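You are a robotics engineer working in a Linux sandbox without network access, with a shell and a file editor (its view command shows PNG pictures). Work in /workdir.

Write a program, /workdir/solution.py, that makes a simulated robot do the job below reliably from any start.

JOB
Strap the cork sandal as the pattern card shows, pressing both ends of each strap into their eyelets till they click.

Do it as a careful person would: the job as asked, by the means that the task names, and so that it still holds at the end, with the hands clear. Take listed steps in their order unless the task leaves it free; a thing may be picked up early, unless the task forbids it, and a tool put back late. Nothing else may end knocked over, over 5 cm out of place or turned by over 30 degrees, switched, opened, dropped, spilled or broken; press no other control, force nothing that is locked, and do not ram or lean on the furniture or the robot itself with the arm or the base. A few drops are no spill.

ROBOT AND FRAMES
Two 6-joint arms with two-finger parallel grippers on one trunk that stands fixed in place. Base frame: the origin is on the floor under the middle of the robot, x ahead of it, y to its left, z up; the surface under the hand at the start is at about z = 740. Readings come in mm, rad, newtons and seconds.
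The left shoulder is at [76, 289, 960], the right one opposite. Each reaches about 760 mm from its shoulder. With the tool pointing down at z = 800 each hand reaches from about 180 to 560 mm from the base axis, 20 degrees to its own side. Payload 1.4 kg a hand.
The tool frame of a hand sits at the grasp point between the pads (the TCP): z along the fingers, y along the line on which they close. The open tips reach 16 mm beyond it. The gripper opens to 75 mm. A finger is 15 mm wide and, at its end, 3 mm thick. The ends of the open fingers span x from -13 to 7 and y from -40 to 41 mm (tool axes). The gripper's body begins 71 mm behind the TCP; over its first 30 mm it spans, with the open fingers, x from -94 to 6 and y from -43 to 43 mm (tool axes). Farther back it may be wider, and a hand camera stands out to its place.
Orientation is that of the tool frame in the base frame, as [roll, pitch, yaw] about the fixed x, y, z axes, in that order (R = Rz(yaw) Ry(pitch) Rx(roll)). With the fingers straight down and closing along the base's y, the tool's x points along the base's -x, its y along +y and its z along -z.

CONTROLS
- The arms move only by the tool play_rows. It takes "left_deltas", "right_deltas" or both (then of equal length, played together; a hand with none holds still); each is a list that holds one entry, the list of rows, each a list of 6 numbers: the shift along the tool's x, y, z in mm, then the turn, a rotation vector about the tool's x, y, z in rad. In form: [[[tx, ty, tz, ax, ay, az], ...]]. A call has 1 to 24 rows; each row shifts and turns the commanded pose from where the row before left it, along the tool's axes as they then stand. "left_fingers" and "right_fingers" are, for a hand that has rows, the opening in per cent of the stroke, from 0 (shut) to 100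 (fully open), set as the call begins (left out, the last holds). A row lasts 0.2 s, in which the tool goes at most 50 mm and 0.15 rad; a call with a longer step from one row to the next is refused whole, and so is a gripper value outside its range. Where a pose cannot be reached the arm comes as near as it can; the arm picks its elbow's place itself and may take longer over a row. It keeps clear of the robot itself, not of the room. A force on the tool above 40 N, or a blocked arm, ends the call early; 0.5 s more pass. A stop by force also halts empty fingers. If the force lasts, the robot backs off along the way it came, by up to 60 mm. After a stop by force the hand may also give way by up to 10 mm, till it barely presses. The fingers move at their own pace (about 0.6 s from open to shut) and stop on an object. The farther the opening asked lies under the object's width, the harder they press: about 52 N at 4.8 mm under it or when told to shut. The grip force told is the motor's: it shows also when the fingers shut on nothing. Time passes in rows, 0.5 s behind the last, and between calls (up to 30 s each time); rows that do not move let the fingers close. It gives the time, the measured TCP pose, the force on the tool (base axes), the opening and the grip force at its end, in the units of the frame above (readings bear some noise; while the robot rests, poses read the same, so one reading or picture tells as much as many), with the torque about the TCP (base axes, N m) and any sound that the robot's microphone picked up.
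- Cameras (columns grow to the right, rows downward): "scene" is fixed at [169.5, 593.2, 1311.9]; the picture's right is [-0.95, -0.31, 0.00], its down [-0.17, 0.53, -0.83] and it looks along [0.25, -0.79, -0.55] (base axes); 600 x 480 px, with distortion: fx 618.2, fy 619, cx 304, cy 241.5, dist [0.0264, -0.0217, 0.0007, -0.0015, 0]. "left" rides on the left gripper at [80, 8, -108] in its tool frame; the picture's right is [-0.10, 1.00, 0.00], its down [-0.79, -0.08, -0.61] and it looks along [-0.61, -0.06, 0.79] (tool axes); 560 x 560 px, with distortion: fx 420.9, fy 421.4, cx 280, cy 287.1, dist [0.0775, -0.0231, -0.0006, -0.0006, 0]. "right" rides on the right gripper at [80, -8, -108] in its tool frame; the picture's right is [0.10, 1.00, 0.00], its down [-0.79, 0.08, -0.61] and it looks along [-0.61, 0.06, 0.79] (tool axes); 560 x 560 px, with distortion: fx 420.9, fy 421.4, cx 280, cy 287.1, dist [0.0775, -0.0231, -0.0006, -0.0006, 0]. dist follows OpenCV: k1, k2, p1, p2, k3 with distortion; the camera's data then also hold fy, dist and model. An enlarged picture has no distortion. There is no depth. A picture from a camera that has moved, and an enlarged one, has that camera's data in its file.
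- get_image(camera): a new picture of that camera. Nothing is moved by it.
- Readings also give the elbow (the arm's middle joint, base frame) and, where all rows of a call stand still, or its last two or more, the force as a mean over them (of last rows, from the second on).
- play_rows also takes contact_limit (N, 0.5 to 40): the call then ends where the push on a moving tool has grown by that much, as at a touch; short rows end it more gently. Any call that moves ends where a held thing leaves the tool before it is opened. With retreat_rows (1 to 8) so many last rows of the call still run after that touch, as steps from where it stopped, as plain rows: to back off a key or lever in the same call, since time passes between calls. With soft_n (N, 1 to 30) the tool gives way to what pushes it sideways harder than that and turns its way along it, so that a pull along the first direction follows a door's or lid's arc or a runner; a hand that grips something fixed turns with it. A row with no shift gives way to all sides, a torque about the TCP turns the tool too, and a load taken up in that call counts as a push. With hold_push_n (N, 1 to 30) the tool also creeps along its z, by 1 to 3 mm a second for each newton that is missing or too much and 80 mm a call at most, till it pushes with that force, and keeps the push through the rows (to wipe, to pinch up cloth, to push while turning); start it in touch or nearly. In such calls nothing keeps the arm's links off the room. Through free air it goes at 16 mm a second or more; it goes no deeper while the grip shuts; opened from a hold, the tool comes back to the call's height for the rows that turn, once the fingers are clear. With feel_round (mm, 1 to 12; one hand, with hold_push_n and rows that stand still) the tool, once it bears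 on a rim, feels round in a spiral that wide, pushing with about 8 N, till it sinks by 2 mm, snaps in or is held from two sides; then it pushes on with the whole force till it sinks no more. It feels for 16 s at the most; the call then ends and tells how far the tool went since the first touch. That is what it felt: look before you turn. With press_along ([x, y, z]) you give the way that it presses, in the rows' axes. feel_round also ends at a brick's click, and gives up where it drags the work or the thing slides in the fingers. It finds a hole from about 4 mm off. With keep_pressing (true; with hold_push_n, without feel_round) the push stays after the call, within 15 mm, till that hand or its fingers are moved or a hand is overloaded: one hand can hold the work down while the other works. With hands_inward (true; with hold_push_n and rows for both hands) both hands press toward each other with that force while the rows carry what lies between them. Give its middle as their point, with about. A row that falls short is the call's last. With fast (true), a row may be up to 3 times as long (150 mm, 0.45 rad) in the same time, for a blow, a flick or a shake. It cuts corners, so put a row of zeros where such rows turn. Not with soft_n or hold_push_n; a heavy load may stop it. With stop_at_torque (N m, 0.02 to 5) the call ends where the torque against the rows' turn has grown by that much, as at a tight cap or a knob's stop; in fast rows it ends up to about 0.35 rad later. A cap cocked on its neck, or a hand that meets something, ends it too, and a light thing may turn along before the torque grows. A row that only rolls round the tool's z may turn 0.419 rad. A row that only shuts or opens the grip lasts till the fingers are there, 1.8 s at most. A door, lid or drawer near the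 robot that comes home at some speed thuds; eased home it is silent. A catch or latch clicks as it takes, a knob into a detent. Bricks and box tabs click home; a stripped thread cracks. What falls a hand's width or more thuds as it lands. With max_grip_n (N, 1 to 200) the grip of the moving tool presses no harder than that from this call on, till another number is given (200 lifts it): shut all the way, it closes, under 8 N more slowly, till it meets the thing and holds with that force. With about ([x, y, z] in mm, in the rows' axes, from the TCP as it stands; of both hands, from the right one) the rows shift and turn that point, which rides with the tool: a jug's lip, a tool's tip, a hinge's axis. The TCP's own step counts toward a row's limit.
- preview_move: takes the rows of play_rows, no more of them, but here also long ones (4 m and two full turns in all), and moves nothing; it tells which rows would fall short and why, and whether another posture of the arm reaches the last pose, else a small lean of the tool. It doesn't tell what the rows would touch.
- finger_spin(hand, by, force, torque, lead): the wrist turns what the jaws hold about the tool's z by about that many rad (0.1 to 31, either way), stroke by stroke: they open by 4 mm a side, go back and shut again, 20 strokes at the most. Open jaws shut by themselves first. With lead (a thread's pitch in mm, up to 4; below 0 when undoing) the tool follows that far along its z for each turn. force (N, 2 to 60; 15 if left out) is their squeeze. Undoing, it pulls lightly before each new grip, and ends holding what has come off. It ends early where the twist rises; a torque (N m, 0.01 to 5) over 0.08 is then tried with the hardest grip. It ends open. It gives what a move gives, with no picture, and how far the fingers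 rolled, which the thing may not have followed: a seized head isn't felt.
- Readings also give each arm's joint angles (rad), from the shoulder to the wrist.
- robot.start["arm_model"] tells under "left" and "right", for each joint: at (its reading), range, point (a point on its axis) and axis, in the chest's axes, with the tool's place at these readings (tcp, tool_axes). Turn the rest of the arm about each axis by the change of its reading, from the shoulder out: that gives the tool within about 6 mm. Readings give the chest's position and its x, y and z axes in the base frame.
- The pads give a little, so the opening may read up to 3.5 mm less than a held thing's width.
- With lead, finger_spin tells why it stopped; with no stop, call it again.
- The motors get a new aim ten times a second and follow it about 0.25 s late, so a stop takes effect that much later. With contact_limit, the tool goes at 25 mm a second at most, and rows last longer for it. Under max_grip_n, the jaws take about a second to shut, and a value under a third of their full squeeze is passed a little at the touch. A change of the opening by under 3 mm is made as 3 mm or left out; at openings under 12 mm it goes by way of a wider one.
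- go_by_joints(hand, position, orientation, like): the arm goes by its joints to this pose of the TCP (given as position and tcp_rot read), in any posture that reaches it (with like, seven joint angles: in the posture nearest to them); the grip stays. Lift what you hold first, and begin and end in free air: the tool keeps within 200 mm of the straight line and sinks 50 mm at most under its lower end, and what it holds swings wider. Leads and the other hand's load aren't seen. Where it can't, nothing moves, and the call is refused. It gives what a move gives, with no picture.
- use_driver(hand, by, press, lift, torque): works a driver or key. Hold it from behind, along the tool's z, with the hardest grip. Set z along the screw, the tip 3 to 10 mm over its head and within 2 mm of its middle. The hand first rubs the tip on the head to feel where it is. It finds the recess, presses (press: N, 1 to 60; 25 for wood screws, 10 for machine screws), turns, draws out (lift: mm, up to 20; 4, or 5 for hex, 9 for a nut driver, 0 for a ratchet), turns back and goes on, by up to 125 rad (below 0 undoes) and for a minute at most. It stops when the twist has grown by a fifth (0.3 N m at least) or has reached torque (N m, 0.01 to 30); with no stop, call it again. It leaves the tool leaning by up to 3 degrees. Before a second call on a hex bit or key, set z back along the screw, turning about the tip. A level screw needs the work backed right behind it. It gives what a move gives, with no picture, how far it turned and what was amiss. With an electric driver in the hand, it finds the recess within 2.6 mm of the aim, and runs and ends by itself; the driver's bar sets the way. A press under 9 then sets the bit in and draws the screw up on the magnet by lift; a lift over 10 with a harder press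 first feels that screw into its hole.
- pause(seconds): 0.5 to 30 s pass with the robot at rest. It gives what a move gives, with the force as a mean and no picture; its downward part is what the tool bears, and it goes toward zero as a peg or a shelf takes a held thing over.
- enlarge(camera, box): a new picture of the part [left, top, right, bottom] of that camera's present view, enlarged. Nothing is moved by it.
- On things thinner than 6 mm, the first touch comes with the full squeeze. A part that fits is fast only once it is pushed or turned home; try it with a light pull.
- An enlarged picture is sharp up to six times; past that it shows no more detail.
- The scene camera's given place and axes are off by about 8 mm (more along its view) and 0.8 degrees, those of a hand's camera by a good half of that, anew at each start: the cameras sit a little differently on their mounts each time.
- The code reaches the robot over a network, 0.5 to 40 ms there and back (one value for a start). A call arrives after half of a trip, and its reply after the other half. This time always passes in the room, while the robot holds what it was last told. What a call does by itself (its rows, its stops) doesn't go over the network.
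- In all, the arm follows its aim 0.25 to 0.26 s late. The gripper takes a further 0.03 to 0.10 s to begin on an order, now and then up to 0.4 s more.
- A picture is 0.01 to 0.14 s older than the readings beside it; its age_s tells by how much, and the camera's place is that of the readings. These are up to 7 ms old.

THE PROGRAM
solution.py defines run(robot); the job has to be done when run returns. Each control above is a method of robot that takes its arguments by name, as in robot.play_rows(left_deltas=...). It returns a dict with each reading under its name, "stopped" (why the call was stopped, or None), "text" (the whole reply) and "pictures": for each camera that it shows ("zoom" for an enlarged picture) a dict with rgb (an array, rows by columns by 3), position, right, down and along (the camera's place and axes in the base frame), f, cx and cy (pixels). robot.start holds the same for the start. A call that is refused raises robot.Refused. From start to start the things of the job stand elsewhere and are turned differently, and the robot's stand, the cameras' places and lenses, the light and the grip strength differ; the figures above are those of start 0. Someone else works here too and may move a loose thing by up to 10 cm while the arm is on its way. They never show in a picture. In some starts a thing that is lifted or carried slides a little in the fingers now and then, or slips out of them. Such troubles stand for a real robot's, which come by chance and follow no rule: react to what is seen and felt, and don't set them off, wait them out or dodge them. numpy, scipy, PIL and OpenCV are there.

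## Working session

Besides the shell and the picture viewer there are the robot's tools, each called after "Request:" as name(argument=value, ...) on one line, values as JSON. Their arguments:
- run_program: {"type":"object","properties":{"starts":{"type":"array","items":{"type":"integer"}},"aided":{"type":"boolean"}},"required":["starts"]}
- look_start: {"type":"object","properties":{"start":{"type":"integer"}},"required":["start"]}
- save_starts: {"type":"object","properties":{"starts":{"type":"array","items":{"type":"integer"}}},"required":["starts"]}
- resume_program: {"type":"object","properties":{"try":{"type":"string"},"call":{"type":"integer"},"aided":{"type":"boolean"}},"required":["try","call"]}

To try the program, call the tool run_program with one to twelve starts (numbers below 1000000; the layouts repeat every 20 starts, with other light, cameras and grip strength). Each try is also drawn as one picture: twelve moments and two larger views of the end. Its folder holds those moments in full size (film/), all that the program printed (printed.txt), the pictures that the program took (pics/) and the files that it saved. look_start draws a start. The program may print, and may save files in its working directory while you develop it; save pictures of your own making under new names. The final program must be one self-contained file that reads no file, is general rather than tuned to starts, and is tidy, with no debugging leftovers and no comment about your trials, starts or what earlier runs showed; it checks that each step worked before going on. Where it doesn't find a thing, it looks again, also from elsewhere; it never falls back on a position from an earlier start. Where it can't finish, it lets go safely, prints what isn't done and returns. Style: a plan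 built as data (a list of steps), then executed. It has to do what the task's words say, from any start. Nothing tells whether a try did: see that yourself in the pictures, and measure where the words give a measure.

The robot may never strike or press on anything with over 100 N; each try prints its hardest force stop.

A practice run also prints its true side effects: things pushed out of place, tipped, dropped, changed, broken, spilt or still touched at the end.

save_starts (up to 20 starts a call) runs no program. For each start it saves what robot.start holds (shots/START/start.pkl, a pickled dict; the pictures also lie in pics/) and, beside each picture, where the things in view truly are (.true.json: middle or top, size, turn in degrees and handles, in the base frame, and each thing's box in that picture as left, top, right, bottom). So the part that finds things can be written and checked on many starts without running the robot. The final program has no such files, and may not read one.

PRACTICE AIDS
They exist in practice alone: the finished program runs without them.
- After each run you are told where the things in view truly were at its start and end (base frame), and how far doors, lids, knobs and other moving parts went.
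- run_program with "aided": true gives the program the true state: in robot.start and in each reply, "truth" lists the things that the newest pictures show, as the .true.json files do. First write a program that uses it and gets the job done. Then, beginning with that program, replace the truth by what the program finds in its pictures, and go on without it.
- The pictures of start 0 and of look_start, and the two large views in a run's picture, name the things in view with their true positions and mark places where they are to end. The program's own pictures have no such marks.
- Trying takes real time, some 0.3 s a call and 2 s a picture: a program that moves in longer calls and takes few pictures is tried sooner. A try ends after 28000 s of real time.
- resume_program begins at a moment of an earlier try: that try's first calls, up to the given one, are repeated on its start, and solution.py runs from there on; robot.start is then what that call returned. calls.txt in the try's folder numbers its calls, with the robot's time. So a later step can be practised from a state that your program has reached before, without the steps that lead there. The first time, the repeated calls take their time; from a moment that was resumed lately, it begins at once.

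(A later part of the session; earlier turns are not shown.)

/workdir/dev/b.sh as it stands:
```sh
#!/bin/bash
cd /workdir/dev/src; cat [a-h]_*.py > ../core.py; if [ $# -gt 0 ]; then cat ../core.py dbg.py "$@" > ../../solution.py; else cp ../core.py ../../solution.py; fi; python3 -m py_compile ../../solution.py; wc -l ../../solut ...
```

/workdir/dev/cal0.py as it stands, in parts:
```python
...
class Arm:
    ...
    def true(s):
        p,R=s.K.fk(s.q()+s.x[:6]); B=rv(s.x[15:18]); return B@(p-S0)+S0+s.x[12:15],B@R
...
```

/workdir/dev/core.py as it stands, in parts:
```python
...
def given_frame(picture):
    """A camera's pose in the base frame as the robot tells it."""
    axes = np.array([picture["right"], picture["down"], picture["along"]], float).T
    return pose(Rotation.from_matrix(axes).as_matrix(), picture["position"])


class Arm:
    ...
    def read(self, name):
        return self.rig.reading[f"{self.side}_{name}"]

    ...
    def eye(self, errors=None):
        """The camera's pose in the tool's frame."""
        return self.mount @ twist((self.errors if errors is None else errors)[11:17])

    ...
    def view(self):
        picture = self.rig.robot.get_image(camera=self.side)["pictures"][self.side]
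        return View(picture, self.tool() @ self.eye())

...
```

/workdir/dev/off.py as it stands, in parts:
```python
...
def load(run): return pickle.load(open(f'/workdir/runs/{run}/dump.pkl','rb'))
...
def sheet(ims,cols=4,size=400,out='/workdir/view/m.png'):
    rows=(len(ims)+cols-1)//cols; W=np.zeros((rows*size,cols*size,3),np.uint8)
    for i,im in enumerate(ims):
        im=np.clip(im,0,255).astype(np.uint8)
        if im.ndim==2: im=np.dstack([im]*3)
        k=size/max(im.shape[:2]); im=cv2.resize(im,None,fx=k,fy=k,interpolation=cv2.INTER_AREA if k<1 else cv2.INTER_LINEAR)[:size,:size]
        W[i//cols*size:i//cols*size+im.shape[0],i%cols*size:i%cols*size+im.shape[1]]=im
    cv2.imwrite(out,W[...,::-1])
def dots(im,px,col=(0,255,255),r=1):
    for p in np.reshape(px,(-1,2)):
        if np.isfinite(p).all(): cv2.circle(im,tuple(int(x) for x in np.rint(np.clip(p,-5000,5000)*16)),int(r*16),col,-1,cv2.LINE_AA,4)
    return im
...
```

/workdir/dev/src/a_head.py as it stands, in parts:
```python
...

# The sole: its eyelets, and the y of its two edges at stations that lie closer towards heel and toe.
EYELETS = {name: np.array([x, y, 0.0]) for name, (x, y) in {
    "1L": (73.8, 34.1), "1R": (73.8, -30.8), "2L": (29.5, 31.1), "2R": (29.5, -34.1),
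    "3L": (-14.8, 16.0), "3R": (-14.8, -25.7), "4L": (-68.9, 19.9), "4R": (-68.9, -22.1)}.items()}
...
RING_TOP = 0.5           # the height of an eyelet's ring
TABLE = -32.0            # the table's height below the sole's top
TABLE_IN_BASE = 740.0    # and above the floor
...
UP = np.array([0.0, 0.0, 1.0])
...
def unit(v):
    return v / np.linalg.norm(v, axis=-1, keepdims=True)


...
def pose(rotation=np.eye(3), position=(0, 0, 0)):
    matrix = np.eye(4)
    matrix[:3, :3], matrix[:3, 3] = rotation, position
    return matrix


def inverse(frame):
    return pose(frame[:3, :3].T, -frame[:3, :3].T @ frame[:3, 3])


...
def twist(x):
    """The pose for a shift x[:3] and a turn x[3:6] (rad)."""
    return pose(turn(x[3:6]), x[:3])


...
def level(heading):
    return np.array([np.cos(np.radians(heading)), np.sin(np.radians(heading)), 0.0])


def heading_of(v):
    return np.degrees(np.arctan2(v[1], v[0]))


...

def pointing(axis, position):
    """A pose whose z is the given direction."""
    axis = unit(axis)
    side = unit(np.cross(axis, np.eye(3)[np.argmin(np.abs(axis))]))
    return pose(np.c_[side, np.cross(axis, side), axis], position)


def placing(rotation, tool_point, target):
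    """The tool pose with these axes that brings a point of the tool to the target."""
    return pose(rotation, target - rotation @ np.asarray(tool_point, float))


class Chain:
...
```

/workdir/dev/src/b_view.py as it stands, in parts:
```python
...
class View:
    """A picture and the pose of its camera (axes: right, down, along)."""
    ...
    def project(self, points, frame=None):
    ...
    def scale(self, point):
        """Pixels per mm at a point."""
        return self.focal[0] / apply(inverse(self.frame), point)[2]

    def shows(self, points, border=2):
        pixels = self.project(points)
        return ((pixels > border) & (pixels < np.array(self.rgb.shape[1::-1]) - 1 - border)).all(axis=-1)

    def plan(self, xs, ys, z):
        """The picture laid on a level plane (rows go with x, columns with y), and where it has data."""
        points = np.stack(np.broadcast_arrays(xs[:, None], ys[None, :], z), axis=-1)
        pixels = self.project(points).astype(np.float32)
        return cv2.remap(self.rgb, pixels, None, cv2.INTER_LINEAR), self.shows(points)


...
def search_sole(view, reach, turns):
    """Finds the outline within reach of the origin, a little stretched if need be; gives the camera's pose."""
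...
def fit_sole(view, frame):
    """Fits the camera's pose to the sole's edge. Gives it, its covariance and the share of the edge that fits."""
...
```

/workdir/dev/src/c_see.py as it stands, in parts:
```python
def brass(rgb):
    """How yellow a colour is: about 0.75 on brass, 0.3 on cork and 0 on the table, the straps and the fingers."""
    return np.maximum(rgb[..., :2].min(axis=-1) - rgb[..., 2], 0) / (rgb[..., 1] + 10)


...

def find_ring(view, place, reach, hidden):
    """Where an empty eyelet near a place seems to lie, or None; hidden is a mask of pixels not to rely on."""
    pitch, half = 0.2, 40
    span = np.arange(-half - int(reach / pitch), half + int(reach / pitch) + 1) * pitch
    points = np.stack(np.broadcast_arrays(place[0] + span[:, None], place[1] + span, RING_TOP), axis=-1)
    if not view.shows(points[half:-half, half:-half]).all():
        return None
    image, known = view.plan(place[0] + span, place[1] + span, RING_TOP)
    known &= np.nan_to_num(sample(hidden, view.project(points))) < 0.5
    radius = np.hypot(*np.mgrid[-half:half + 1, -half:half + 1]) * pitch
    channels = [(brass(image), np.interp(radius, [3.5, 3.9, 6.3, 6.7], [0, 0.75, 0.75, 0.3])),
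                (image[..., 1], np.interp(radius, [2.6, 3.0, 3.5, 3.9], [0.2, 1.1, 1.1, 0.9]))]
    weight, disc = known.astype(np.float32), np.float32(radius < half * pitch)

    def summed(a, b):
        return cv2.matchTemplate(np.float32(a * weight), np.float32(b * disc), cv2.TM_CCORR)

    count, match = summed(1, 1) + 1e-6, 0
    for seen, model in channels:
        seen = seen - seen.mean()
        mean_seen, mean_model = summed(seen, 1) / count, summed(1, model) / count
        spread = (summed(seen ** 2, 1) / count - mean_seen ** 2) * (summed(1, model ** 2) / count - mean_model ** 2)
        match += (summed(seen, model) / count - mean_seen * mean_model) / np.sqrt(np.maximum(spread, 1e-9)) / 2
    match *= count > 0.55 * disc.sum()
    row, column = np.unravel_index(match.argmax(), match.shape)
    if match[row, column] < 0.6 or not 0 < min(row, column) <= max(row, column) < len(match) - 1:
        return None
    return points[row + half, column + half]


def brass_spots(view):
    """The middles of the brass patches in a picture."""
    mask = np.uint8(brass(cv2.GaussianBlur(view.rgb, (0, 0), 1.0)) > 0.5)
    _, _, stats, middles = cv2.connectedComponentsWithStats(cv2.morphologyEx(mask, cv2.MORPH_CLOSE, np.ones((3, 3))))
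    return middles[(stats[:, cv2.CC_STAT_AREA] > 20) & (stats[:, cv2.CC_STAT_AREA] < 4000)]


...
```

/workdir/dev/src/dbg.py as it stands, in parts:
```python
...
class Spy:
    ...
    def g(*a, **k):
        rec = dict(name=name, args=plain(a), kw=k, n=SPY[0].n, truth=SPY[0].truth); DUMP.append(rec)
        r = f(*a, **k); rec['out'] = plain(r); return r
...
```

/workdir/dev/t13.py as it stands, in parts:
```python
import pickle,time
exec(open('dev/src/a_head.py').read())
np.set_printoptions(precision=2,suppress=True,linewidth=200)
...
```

View /workdir/view/m.png

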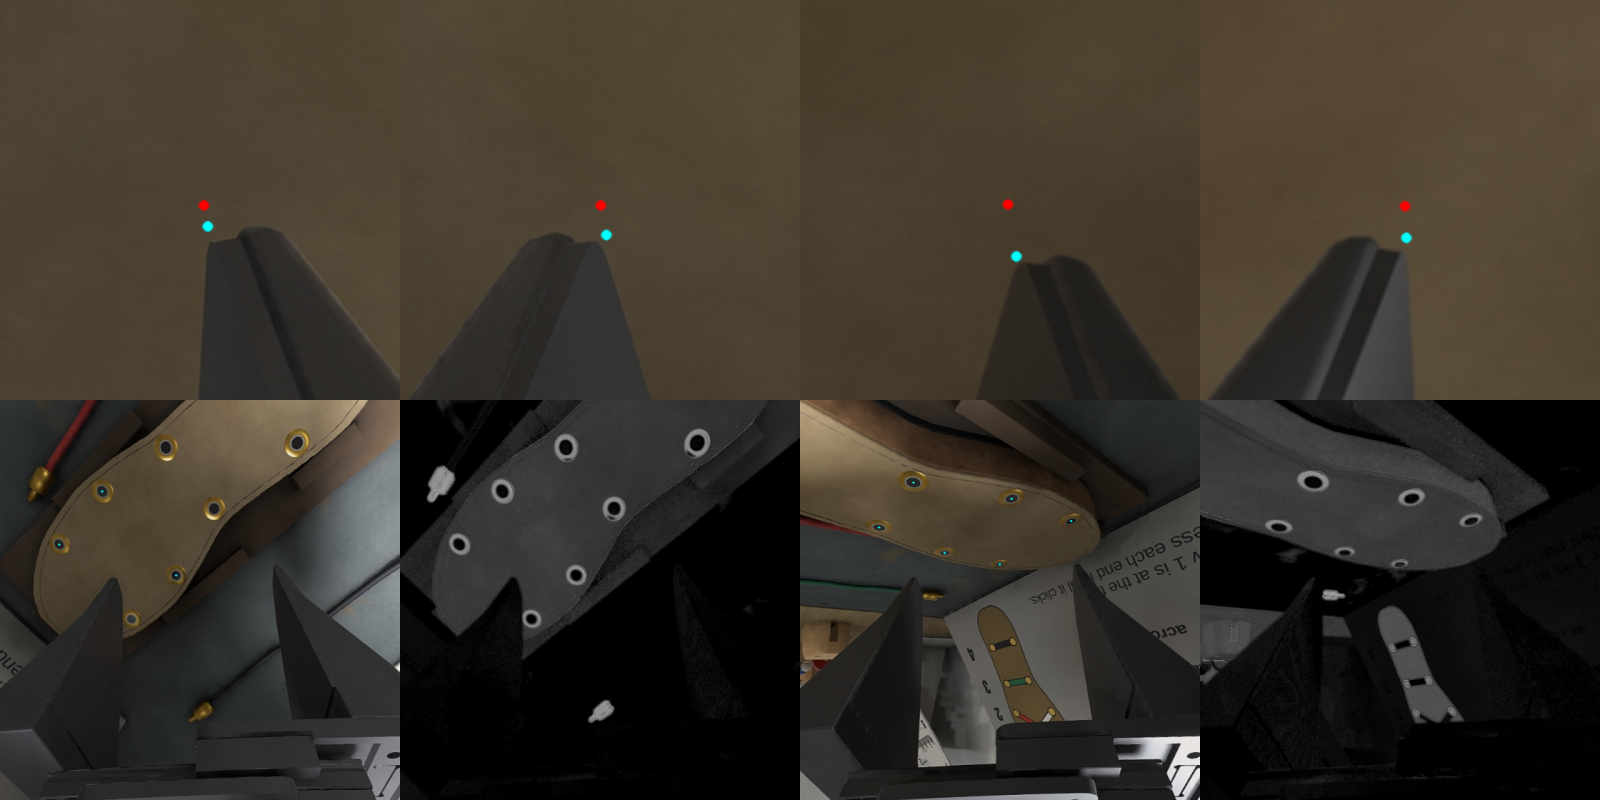

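```bash
cd /workdir && python3 - <<'EOF'
s=open('dev/src/a_head.py').read()
a=s.index("def pointing("); b=s.index("def placing(")
s=s[:a]+'''def pointing(axis, position):
    """A pose whose z is the given direction and whose y is level."""
    axis = unit(axis)
    side = level(heading_of(axis) + 90)
    return pose(np.c_[np.cross(side, axis), side, axis], position)


def degrees_between(a, b):
    return np.degrees(np.arccos(np.clip(unit(a) @ unit(b), -1, 1)))


'''+s[b:]
s=s.replace('''# The sole: its''','''# The straps: length from end to end, and how far the free end hangs below one that is held pin down.
STRAP_LENGTH = {"red": 158, "white": 176, "green": 196, "black": 221}
STRAP_DROP = {"red": 33, "white": 56, "green": 77, "black": 103}

# The sole: its''')
open('dev/src/a_head.py','w').write(s)

s=open('dev/src/c_see.py').read()
a=s.index("def find_ring("); b=s.index("    radius = np.hypot")
s=s[:a]+'''def find_ring(view, place, reach, hides):
    """Where an empty eyelet near a place seems to lie, or None."""
    pitch, half = 0.2, 40
    span = np.arange(-half - int(reach / pitch), half + int(reach / pitch) + 1) * pitch
    points = np.stack(np.broadcast_arrays(place[0] + span[:, None], place[1] + span, RING_TOP), axis=-1)
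    if not view.shows(place):
        return None
    image, known = view.plan(place[0] + span, place[1] + span, RING_TOP)
    if hides:
        known &= cv2.resize(np.float32(hides(view, points[::5, ::5])), known.shape) < 0.1
'''+s[b:]
s=s.replace('''def brass_spots(''','''def register(view, names, reach, doubt, hides=None):
    """Corrects a view's pose by the empty eyelets in it; doubt is how far it may be off (mm, rad).

    Gives the number of eyelets that fit and the covariance of the pose.
    """
    given, pivot = view.frame, pose(position=[0, 0, np.linalg.norm(view.frame[:3, 3])])
    spread, count, covariance = np.repeat(doubt, 3), 0, None
    for reach in (reach, 2):
        found = [(EYELETS[name], find_ring(view, EYELETS[name], reach, hides)) for name in names]
        found = [(place + RING_TOP * UP, view.project(seen), view.scale(seen)) for place, seen in found
                 if seen is not None]
        if not found:
            view.frame = given
            return 0, None
        places, pixels, scales = (np.array(column) for column in zip(*found))

        def gaps(frame):
            return (view.project(places, frame) - pixels) / np.maximum(0.12 * scales, 0.25)[:, None]

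        def misfit(x):
            return np.r_[gaps(given @ pivot @ twist(x * spread) @ inverse(pivot)).ravel(), x]

        x = least_squares(misfit, np.zeros(6), loss="soft_l1", f_scale=2).x
        view.frame = given @ pivot @ twist(x * spread) @ inverse(pivot)
        count = np.sum(np.linalg.norm(gaps(view.frame), axis=1) < 4)
        slopes = np.array([(gaps(view.frame @ twist(1e-4 * e)) - gaps(view.frame)).ravel() * 1e4 for e in np.eye(6)])
        covariance = np.linalg.inv(slopes @ slopes.T + 1e-6 * np.eye(6))
    return count, covariance


def brass_spots(''')
open('dev/src/c_see.py','w').write(s)
EOF
dev/b.sh; cat > dev/t19.py <<'EOF'
exec(open('dev/off.py').read())
for k in range(20):
    st=pickle.load(open(f'shots/{k}/start.pkl','rb')); out=[]
    tr=[t for t in json.load(open(glob.glob(f'shots/{k}/pics/*scene.true.json')[0])) if 'cork sandal' in t['name']] if 0 else None
    middle=pose(position=[-400,0,TABLE-TABLE_IN_BASE])
    for name in ('scene','left','right'):
        p=st['pictures'][name]; v=View(p,middle@given_frame(p)); g=v.frame
        f0=search_sole(v,260,range(-45,46,3)); f,_,sh=fit_sole(v,f0); a=(inverse(middle)@g@inverse(f))[:3,3]
        v.frame=f0; n,c=register(v,EYELETS,10,(10,0.05)); b=(inverse(middle)@g@inverse(v.frame))[:3,3]
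        out.append(f'{name} {sh:.2f} {a.round()} n={n} {b.round()}')
    print(k,' | '.join(out))
EOF
python3 dev/t19.py
```

```text
784 ../../solution.py
0 scene 0.95 [333. -71. 764.] n=0 [330. -60. 772.] | left 0.50 [344. -67. 795.] n=0 [377. -91. 752.] | right 0.85 [332. -58. 774.] n=1 [332. -55. 769.]
1 scene 0.96 [387.  10. 764.] n=0 [393.  27. 751.] | left 0.86 [376.  33. 785.] n=7 [375.  33. 785.] | right 0.79 [384.  26. 768.] n=0 [384.  26. 772.]
2 scene 0.99 [ 496. -113.  780.] n=0 [ 500. -112.  772.] | left 0.20 [433. 236. 816.] n=0 [449. 221. 788.] | right 0.18 [ 313. -312.  951.] n=0 [ 454. -168.  778.]
3 scene 1.00 [ 421. -115.  768.] n=0 [ 418. -110.  772.] | left 0.51 [ 441. -140.  803.] n=0 [ 441. -158.  768.] | right 0.82 [ 401. -118.  767.] n=0 [ 403. -115.  761.]
4 scene 1.00 [445. -76. 773.] n=0 [446. -76. 772.] | left 0.69 [426. -69. 767.] n=6 [427. -70. 766.] | right 0.77 [436. -58. 779.] n=2 [426. -60. 789.]
5 scene 0.80 [433. -24. 766.] n=0 [426. -10. 772.] | left 0.83 [430. -29. 767.] n=5 [430. -29. 767.] | right 0.81 [433. -33. 771.] n=5 [433. -32. 771.]
6 scene 1.00 [381. -75. 782.] n=0 [384. -74. 772.] | left 0.78 [381. -89. 783.] n=5 [381. -90. 782.] | right 0.59 [386. -72. 775.] n=0 [393. -62. 758.]
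7 scene 0.92 [339.  35. 767.] n=0 [341.  41. 764.] | left 0.63 [333.  40. 758.] n=2 [345.  32. 737.] | right 0.67 [316.  11. 764.] n=0 [331.  20. 739.]
8 scene 1.00 [ 440. -122.  775.] n=0 [ 439. -124.  776.] | left 0.71 [ 433. -105.  781.] n=5 [ 433. -106.  780.] | right 0.98 [ 433. -118.  769.] n=0 [ 432. -120.  772.]
9 scene 0.92 [454.  30. 757.] n=0 [451.  24. 760.] | left 0.85 [441.  48. 766.] n=5 [442.  47. 765.] | right 0.84 [442.  18. 756.] n=0 [439.  15. 761.]
10 scene 1.00 [323. -78. 767.] n=0 [322. -78. 772.] | left 0.60 [334. -69. 767.] n=7 [333. -68. 769.] | right 0.67 [341. -79. 757.] n=1 [343. -68. 739.]
11 scene 0.98 [324. -64. 774.] n=1 [325. -60. 772.] | left 0.87 [333. -65. 765.] n=7 [333. -65. 765.] | right 0.75 [346. -69. 761.] n=2 [356. -69. 752.]
12 scene 1.00 [ 498. -131.  789.] n=0 [ 500. -131.  785.] | left 0.13 [419. 223. 843.] n=0 [424. 227. 786.] | right 0.73 [ 489. -133.  768.] n=0 [ 486. -134.  772.]
13 scene 0.95 [334. -86. 775.] n=0 [334. -88. 774.] | left 0.71 [331. -86. 788.] n=7 [332. -87. 786.] | right 0.72 [341. -67. 765.] n=2 [353. -63. 750.]
14 scene 1.00 [386. -66. 781.] n=0 [389. -61. 778.] | left 0.71 [399. -87. 790.] n=5 [400. -87. 790.] | right 0.88 [385. -74. 768.] n=0 [382. -76. 772.]
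15 scene 0.91 [377.  24. 778.] n=0 [379.  27. 776.] | left 0.88 [397.  19. 772.] n=4 [396.  19. 772.] | right 0.65 [414.  34. 761.] n=2 [412.  32. 764.]
16 scene 1.00 [388. -62. 779.] n=0 [390. -64. 772.] | left 0.14 [353. 279. 811.] n=0 [365. 261. 784.] | right 0.75 [350. -73. 767.] n=0 [366. -59. 739.]
17 scene 0.90 [392. -60. 777.] n=0 [395. -67. 775.] | left 0.60 [378. -96. 783.] n=5 [378. -97. 782.] | right 0.73 [385. -69. 781.] n=0 [411. -58. 759.]
18 scene 0.99 [446.  29. 778.] n=0 [448.  30. 777.] | left 0.81 [427.  20. 771.] n=5 [427.  21. 771.] | right 0.73 [437.  35. 769.] n=5 [438.  35. 769.]
19 scene 0.95 [ 433. -134.  784.] n=0 [ 440. -151.  776.] | left 0.83 [ 414. -110.  765.] n=4 [ 414. -111.  764.] | right 0.82 [ 437. -115.  766.] n=0 [ 434. -116.  772.]
```

```bash
cd /workdir && cat > dev/t19.py <<'EOF'
exec(open('dev/off.py').read())
ims=[]
for k in range(20):
    st=pickle.load(open(f'shots/{k}/start.pkl','rb')); out=[]
    middle=pose(position=[-400,0,TABLE-TABLE_IN_BASE])
    for name in ('scene','left','right'):
        p=st['pictures'][name]; v=View(p,middle@given_frame(p)); g=v.frame
        f0=search_sole(v,260,range(-45,46,3)); f,_,sh=fit_sole(v,f0)
        if sh<0.45: continue
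        v.frame=f; n,c=register(v,EYELETS,6,(5,0.05)); 
        out.append(f'{name} {sh:.2f} n={n}/{sum(v.shows(e) for e in EYELETS.values())} d={np.linalg.norm(f[:3,3]):.0f}')
        if name!='scene' and k%2==0:
            im=v.plan(np.arange(-100,100,.5),np.arange(-50,50,.5),0.5)[0].astype(np.uint8).copy()
            for e in EYELETS.values():
                r=find_ring(v,e,3,None)
                if r is not None: dots(im,[(r[1]+50)*2,(r[0]+100)*2],r=2)
            ims.append(im)
    print(k,' | '.join(out))
ims=ims[:16]; sheet([np.hstack(ims[i:i+2]) for i in range(0,16,2)])
EOF
python3 dev/t19.py
```

```text
0 scene 0.95 n=0/8 d=876 | left 0.50 n=7/7 d=342 | right 0.85 n=1/8 d=398
1 scene 0.96 n=0/8 d=795 | left 0.86 n=7/8 d=349 | right 0.79 n=0/8 d=370
2 scene 0.99 n=0/8 d=1446
3 scene 1.00 n=0/8 d=850 | left 0.51 n=2/8 d=445 | right 0.82 n=0/8 d=384
4 scene 1.00 n=0/8 d=1227 | left 0.69 n=6/8 d=402 | right 0.77 n=2/8 d=383
5 scene 0.80 n=0/8 d=811 | left 0.83 n=5/8 d=401 | right 0.81 n=5/8 d=382
6 scene 1.00 n=0/8 d=898 | left 0.78 n=5/8 d=385 | right 0.59 n=0/8 d=377
7 scene 0.92 n=0/8 d=779 | left 0.63 n=7/7 d=401 | right 0.67 n=2/8 d=350
8 scene 1.00 n=0/8 d=855 | left 0.71 n=5/8 d=406 | right 0.98 n=0/8 d=393
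9 scene 0.92 n=0/8 d=834 | left 0.85 n=5/8 d=448 | right 0.84 n=0/8 d=452
10 scene 1.00 n=0/8 d=1257 | left 0.60 n=7/7 d=365 | right 0.67 n=1/7 d=386
11 scene 0.98 n=1/8 d=789 | left 0.87 n=7/8 d=368 | right 0.75 n=7/7 d=352
12 scene 1.00 n=0/8 d=1072 | right 0.73 n=0/8 d=448
13 scene 0.95 n=0/8 d=812 | left 0.71 n=7/8 d=360 | right 0.72 n=7/7 d=372
14 scene 1.00 n=0/8 d=797 | left 0.71 n=5/8 d=393 | right 0.88 n=0/8 d=391
15 scene 0.91 n=0/8 d=817 | left 0.88 n=4/8 d=367 | right 0.65 n=2/8 d=391
16 scene 1.00 n=0/8 d=1014 | right 0.75 n=0/8 d=409
17 scene 0.90 n=0/8 d=812 | left 0.60 n=5/8 d=392 | right 0.73 n=0/8 d=357
18 scene 0.99 n=0/8 d=1221 | left 0.81 n=5/8 d=440 | right 0.73 n=5/8 d=449
19 scene 0.95 n=0/8 d=800 | left 0.83 n=4/8 d=446 | right 0.82 n=0/8 d=389
```

View /workdir/view/m.png

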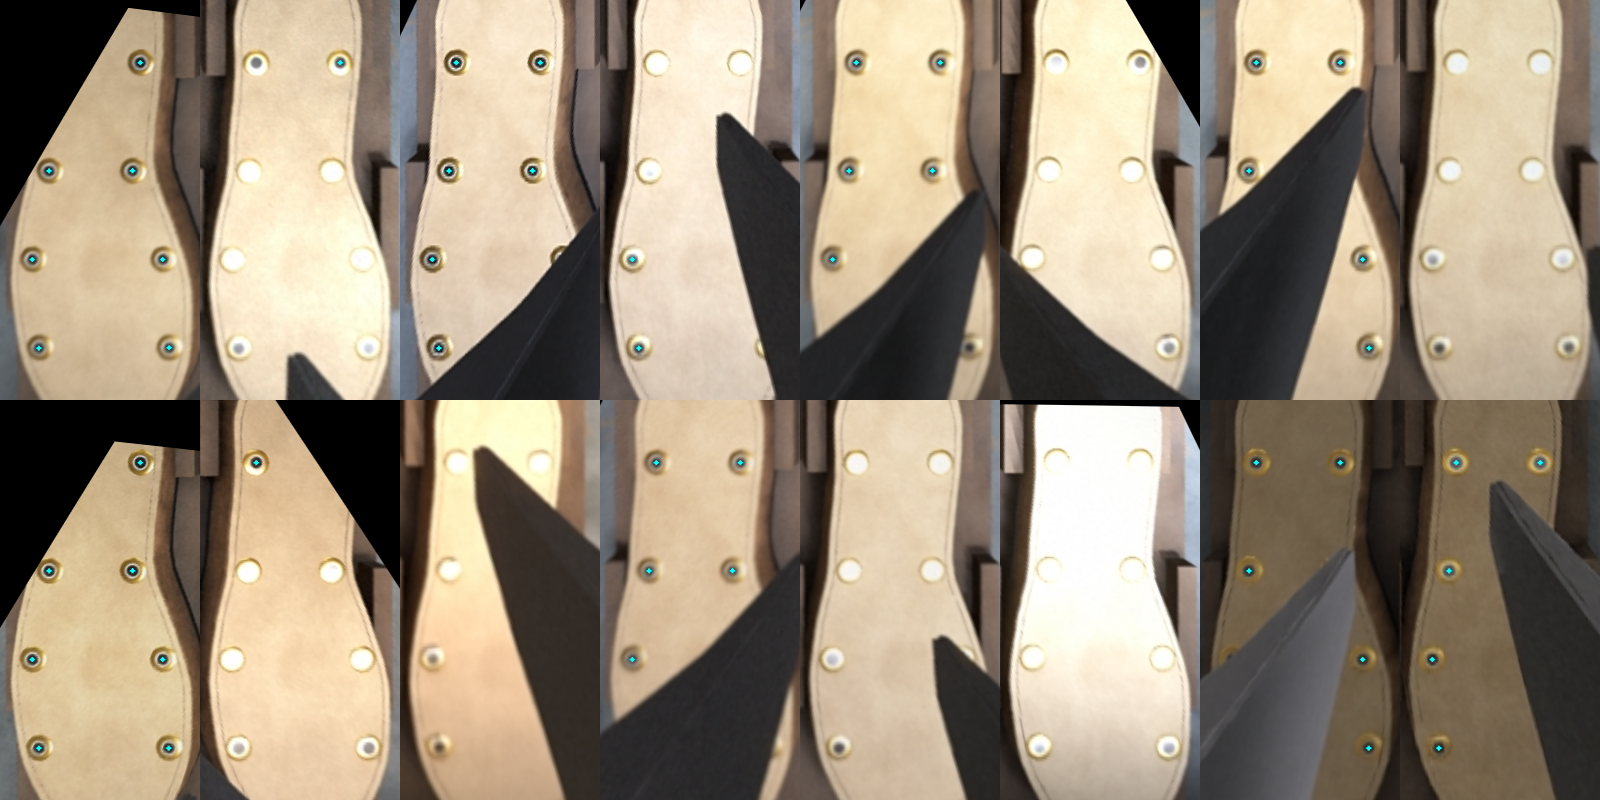

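```bash
cd /workdir && python3 - <<'EOF'
s=open('dev/src/c_see.py').read()
a=s.index("def find_ring("); b=s.index("def register(")
s=s[:a]+'''def find_ring(view, place, reach, hides):
    """Where an empty eyelet near a place seems to lie, or None: glare changes its colours, but not its circles."""
    if not view.shows(place):
        return None
    pitch, half = 0.2, 42
    span = np.arange(-half - int(reach / pitch), half + int(reach / pitch) + 1) * pitch
    points = np.stack(np.broadcast_arrays(place[0] + span[:, None], place[1] + span, RING_TOP), axis=-1)
    image, known = view.plan(place[0] + span, place[1] + span, RING_TOP)
    if hides:
        known &= cv2.resize(np.float32(hides(view, points[::5, ::5])), known.shape) < 0.1
    band = np.digitize(np.hypot(*np.mgrid[-half:half + 1, -half:half + 1]) * pitch, RING_BANDS)
    bands = [np.float32(band == index) for index in range(len(RING_BANDS))]

    def summed(values, stencil):
        return cv2.matchTemplate(np.float32(values * known), stencil, cv2.TM_CCORR)

    counts, match = np.array([summed(1, stencil) + 1 for stencil in bands]), 0
    for values, noise in (brass(image), 0.02), (image[..., 2], 2.0):
        values = values - values.mean()
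        sums = np.array([summed(values, stencil) for stencil in bands])
        flat = sums.sum(axis=0) ** 2 / counts.sum(axis=0)
        whole = summed(values ** 2, sum(bands)) - flat + noise ** 2 * counts.sum(axis=0)
        match += ((sums ** 2 / counts).sum(axis=0) - flat) / whole / 2
    match *= counts.sum(axis=0) > 0.6 * sum(bands).sum()
    row, column = np.unravel_index(match.argmax(), match.shape)
    if match[row, column] < 0.42 or match[max(row - 1, 0):row + 2, max(column - 1, 0):column + 2].astype(bool).sum() < 9:
        return None
    return points[row + half, column + half]


'''+s[b:]
open('dev/src/c_see.py','w').write(s)
s=open('dev/src/a_head.py').read()
s=s.replace('''TABLE = -32.0 ''','''RING_BANDS = [2.8, 3.7, 5.6, 6.5, 8.3]    # outer radii of its hole, liner, face and rim, and of the cork round it
TABLE = -32.0 ''')
open('dev/src/a_head.py','w').write(s)
EOF
dev/b.sh; python3 dev/t19.py
```

```text
784 ../../solution.py
0 scene 0.95 n=6/8 d=876 | left 0.50 n=7/7 d=342 | right 0.85 n=7/8 d=398
1 scene 0.96 n=5/8 d=795 | left 0.86 n=4/8 d=349 | right 0.79 n=2/8 d=370
2 scene 0.99 n=6/8 d=1446
3 scene 1.00 n=8/8 d=850 | left 0.51 n=3/8 d=445 | right 0.82 n=4/8 d=384
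4 scene 1.00 n=6/8 d=1227 | left 0.69 n=6/8 d=402 | right 0.77 n=3/8 d=383
5 scene 0.80 n=1/8 d=811 | left 0.83 n=5/8 d=401 | right 0.81 n=5/8 d=382
6 scene 1.00 n=8/8 d=898 | left 0.78 n=5/8 d=385 | right 0.59 n=6/8 d=377
7 scene 0.92 n=0/8 d=779 | left 0.63 n=7/7 d=401 | right 0.67 n=7/8 d=350
8 scene 1.00 n=2/8 d=855 | left 0.71 n=5/8 d=406 | right 0.98 n=6/8 d=393
9 scene 0.92 n=3/8 d=834 | left 0.85 n=3/8 d=448 | right 0.84 n=4/8 d=452
10 scene 1.00 n=6/8 d=1257 | left 0.60 n=7/7 d=365 | right 0.67 n=6/7 d=386
11 scene 0.98 n=1/8 d=789 | left 0.87 n=7/8 d=368 | right 0.75 n=6/7 d=352
12 scene 1.00 n=1/8 d=1072 | right 0.73 n=4/8 d=448
13 scene 0.95 n=0/8 d=812 | left 0.71 n=6/8 d=360 | right 0.72 n=7/7 d=372
14 scene 1.00 n=1/8 d=797 | left 0.71 n=5/8 d=393 | right 0.88 n=5/8 d=391
15 scene 0.91 n=2/8 d=817 | left 0.88 n=1/8 d=367 | right 0.65 n=5/8 d=391
16 scene 1.00 n=5/8 d=1014 | right 0.75 n=5/8 d=409
17 scene 0.90 n=6/8 d=812 | left 0.60 n=5/8 d=392 | right 0.73 n=6/8 d=357
18 scene 0.99 n=4/8 d=1221 | left 0.81 n=5/8 d=440 | right 0.73 n=5/8 d=449
19 scene 0.95 n=8/8 d=800 | left 0.83 n=5/8 d=446 | right 0.82 n=5/8 d=389
```

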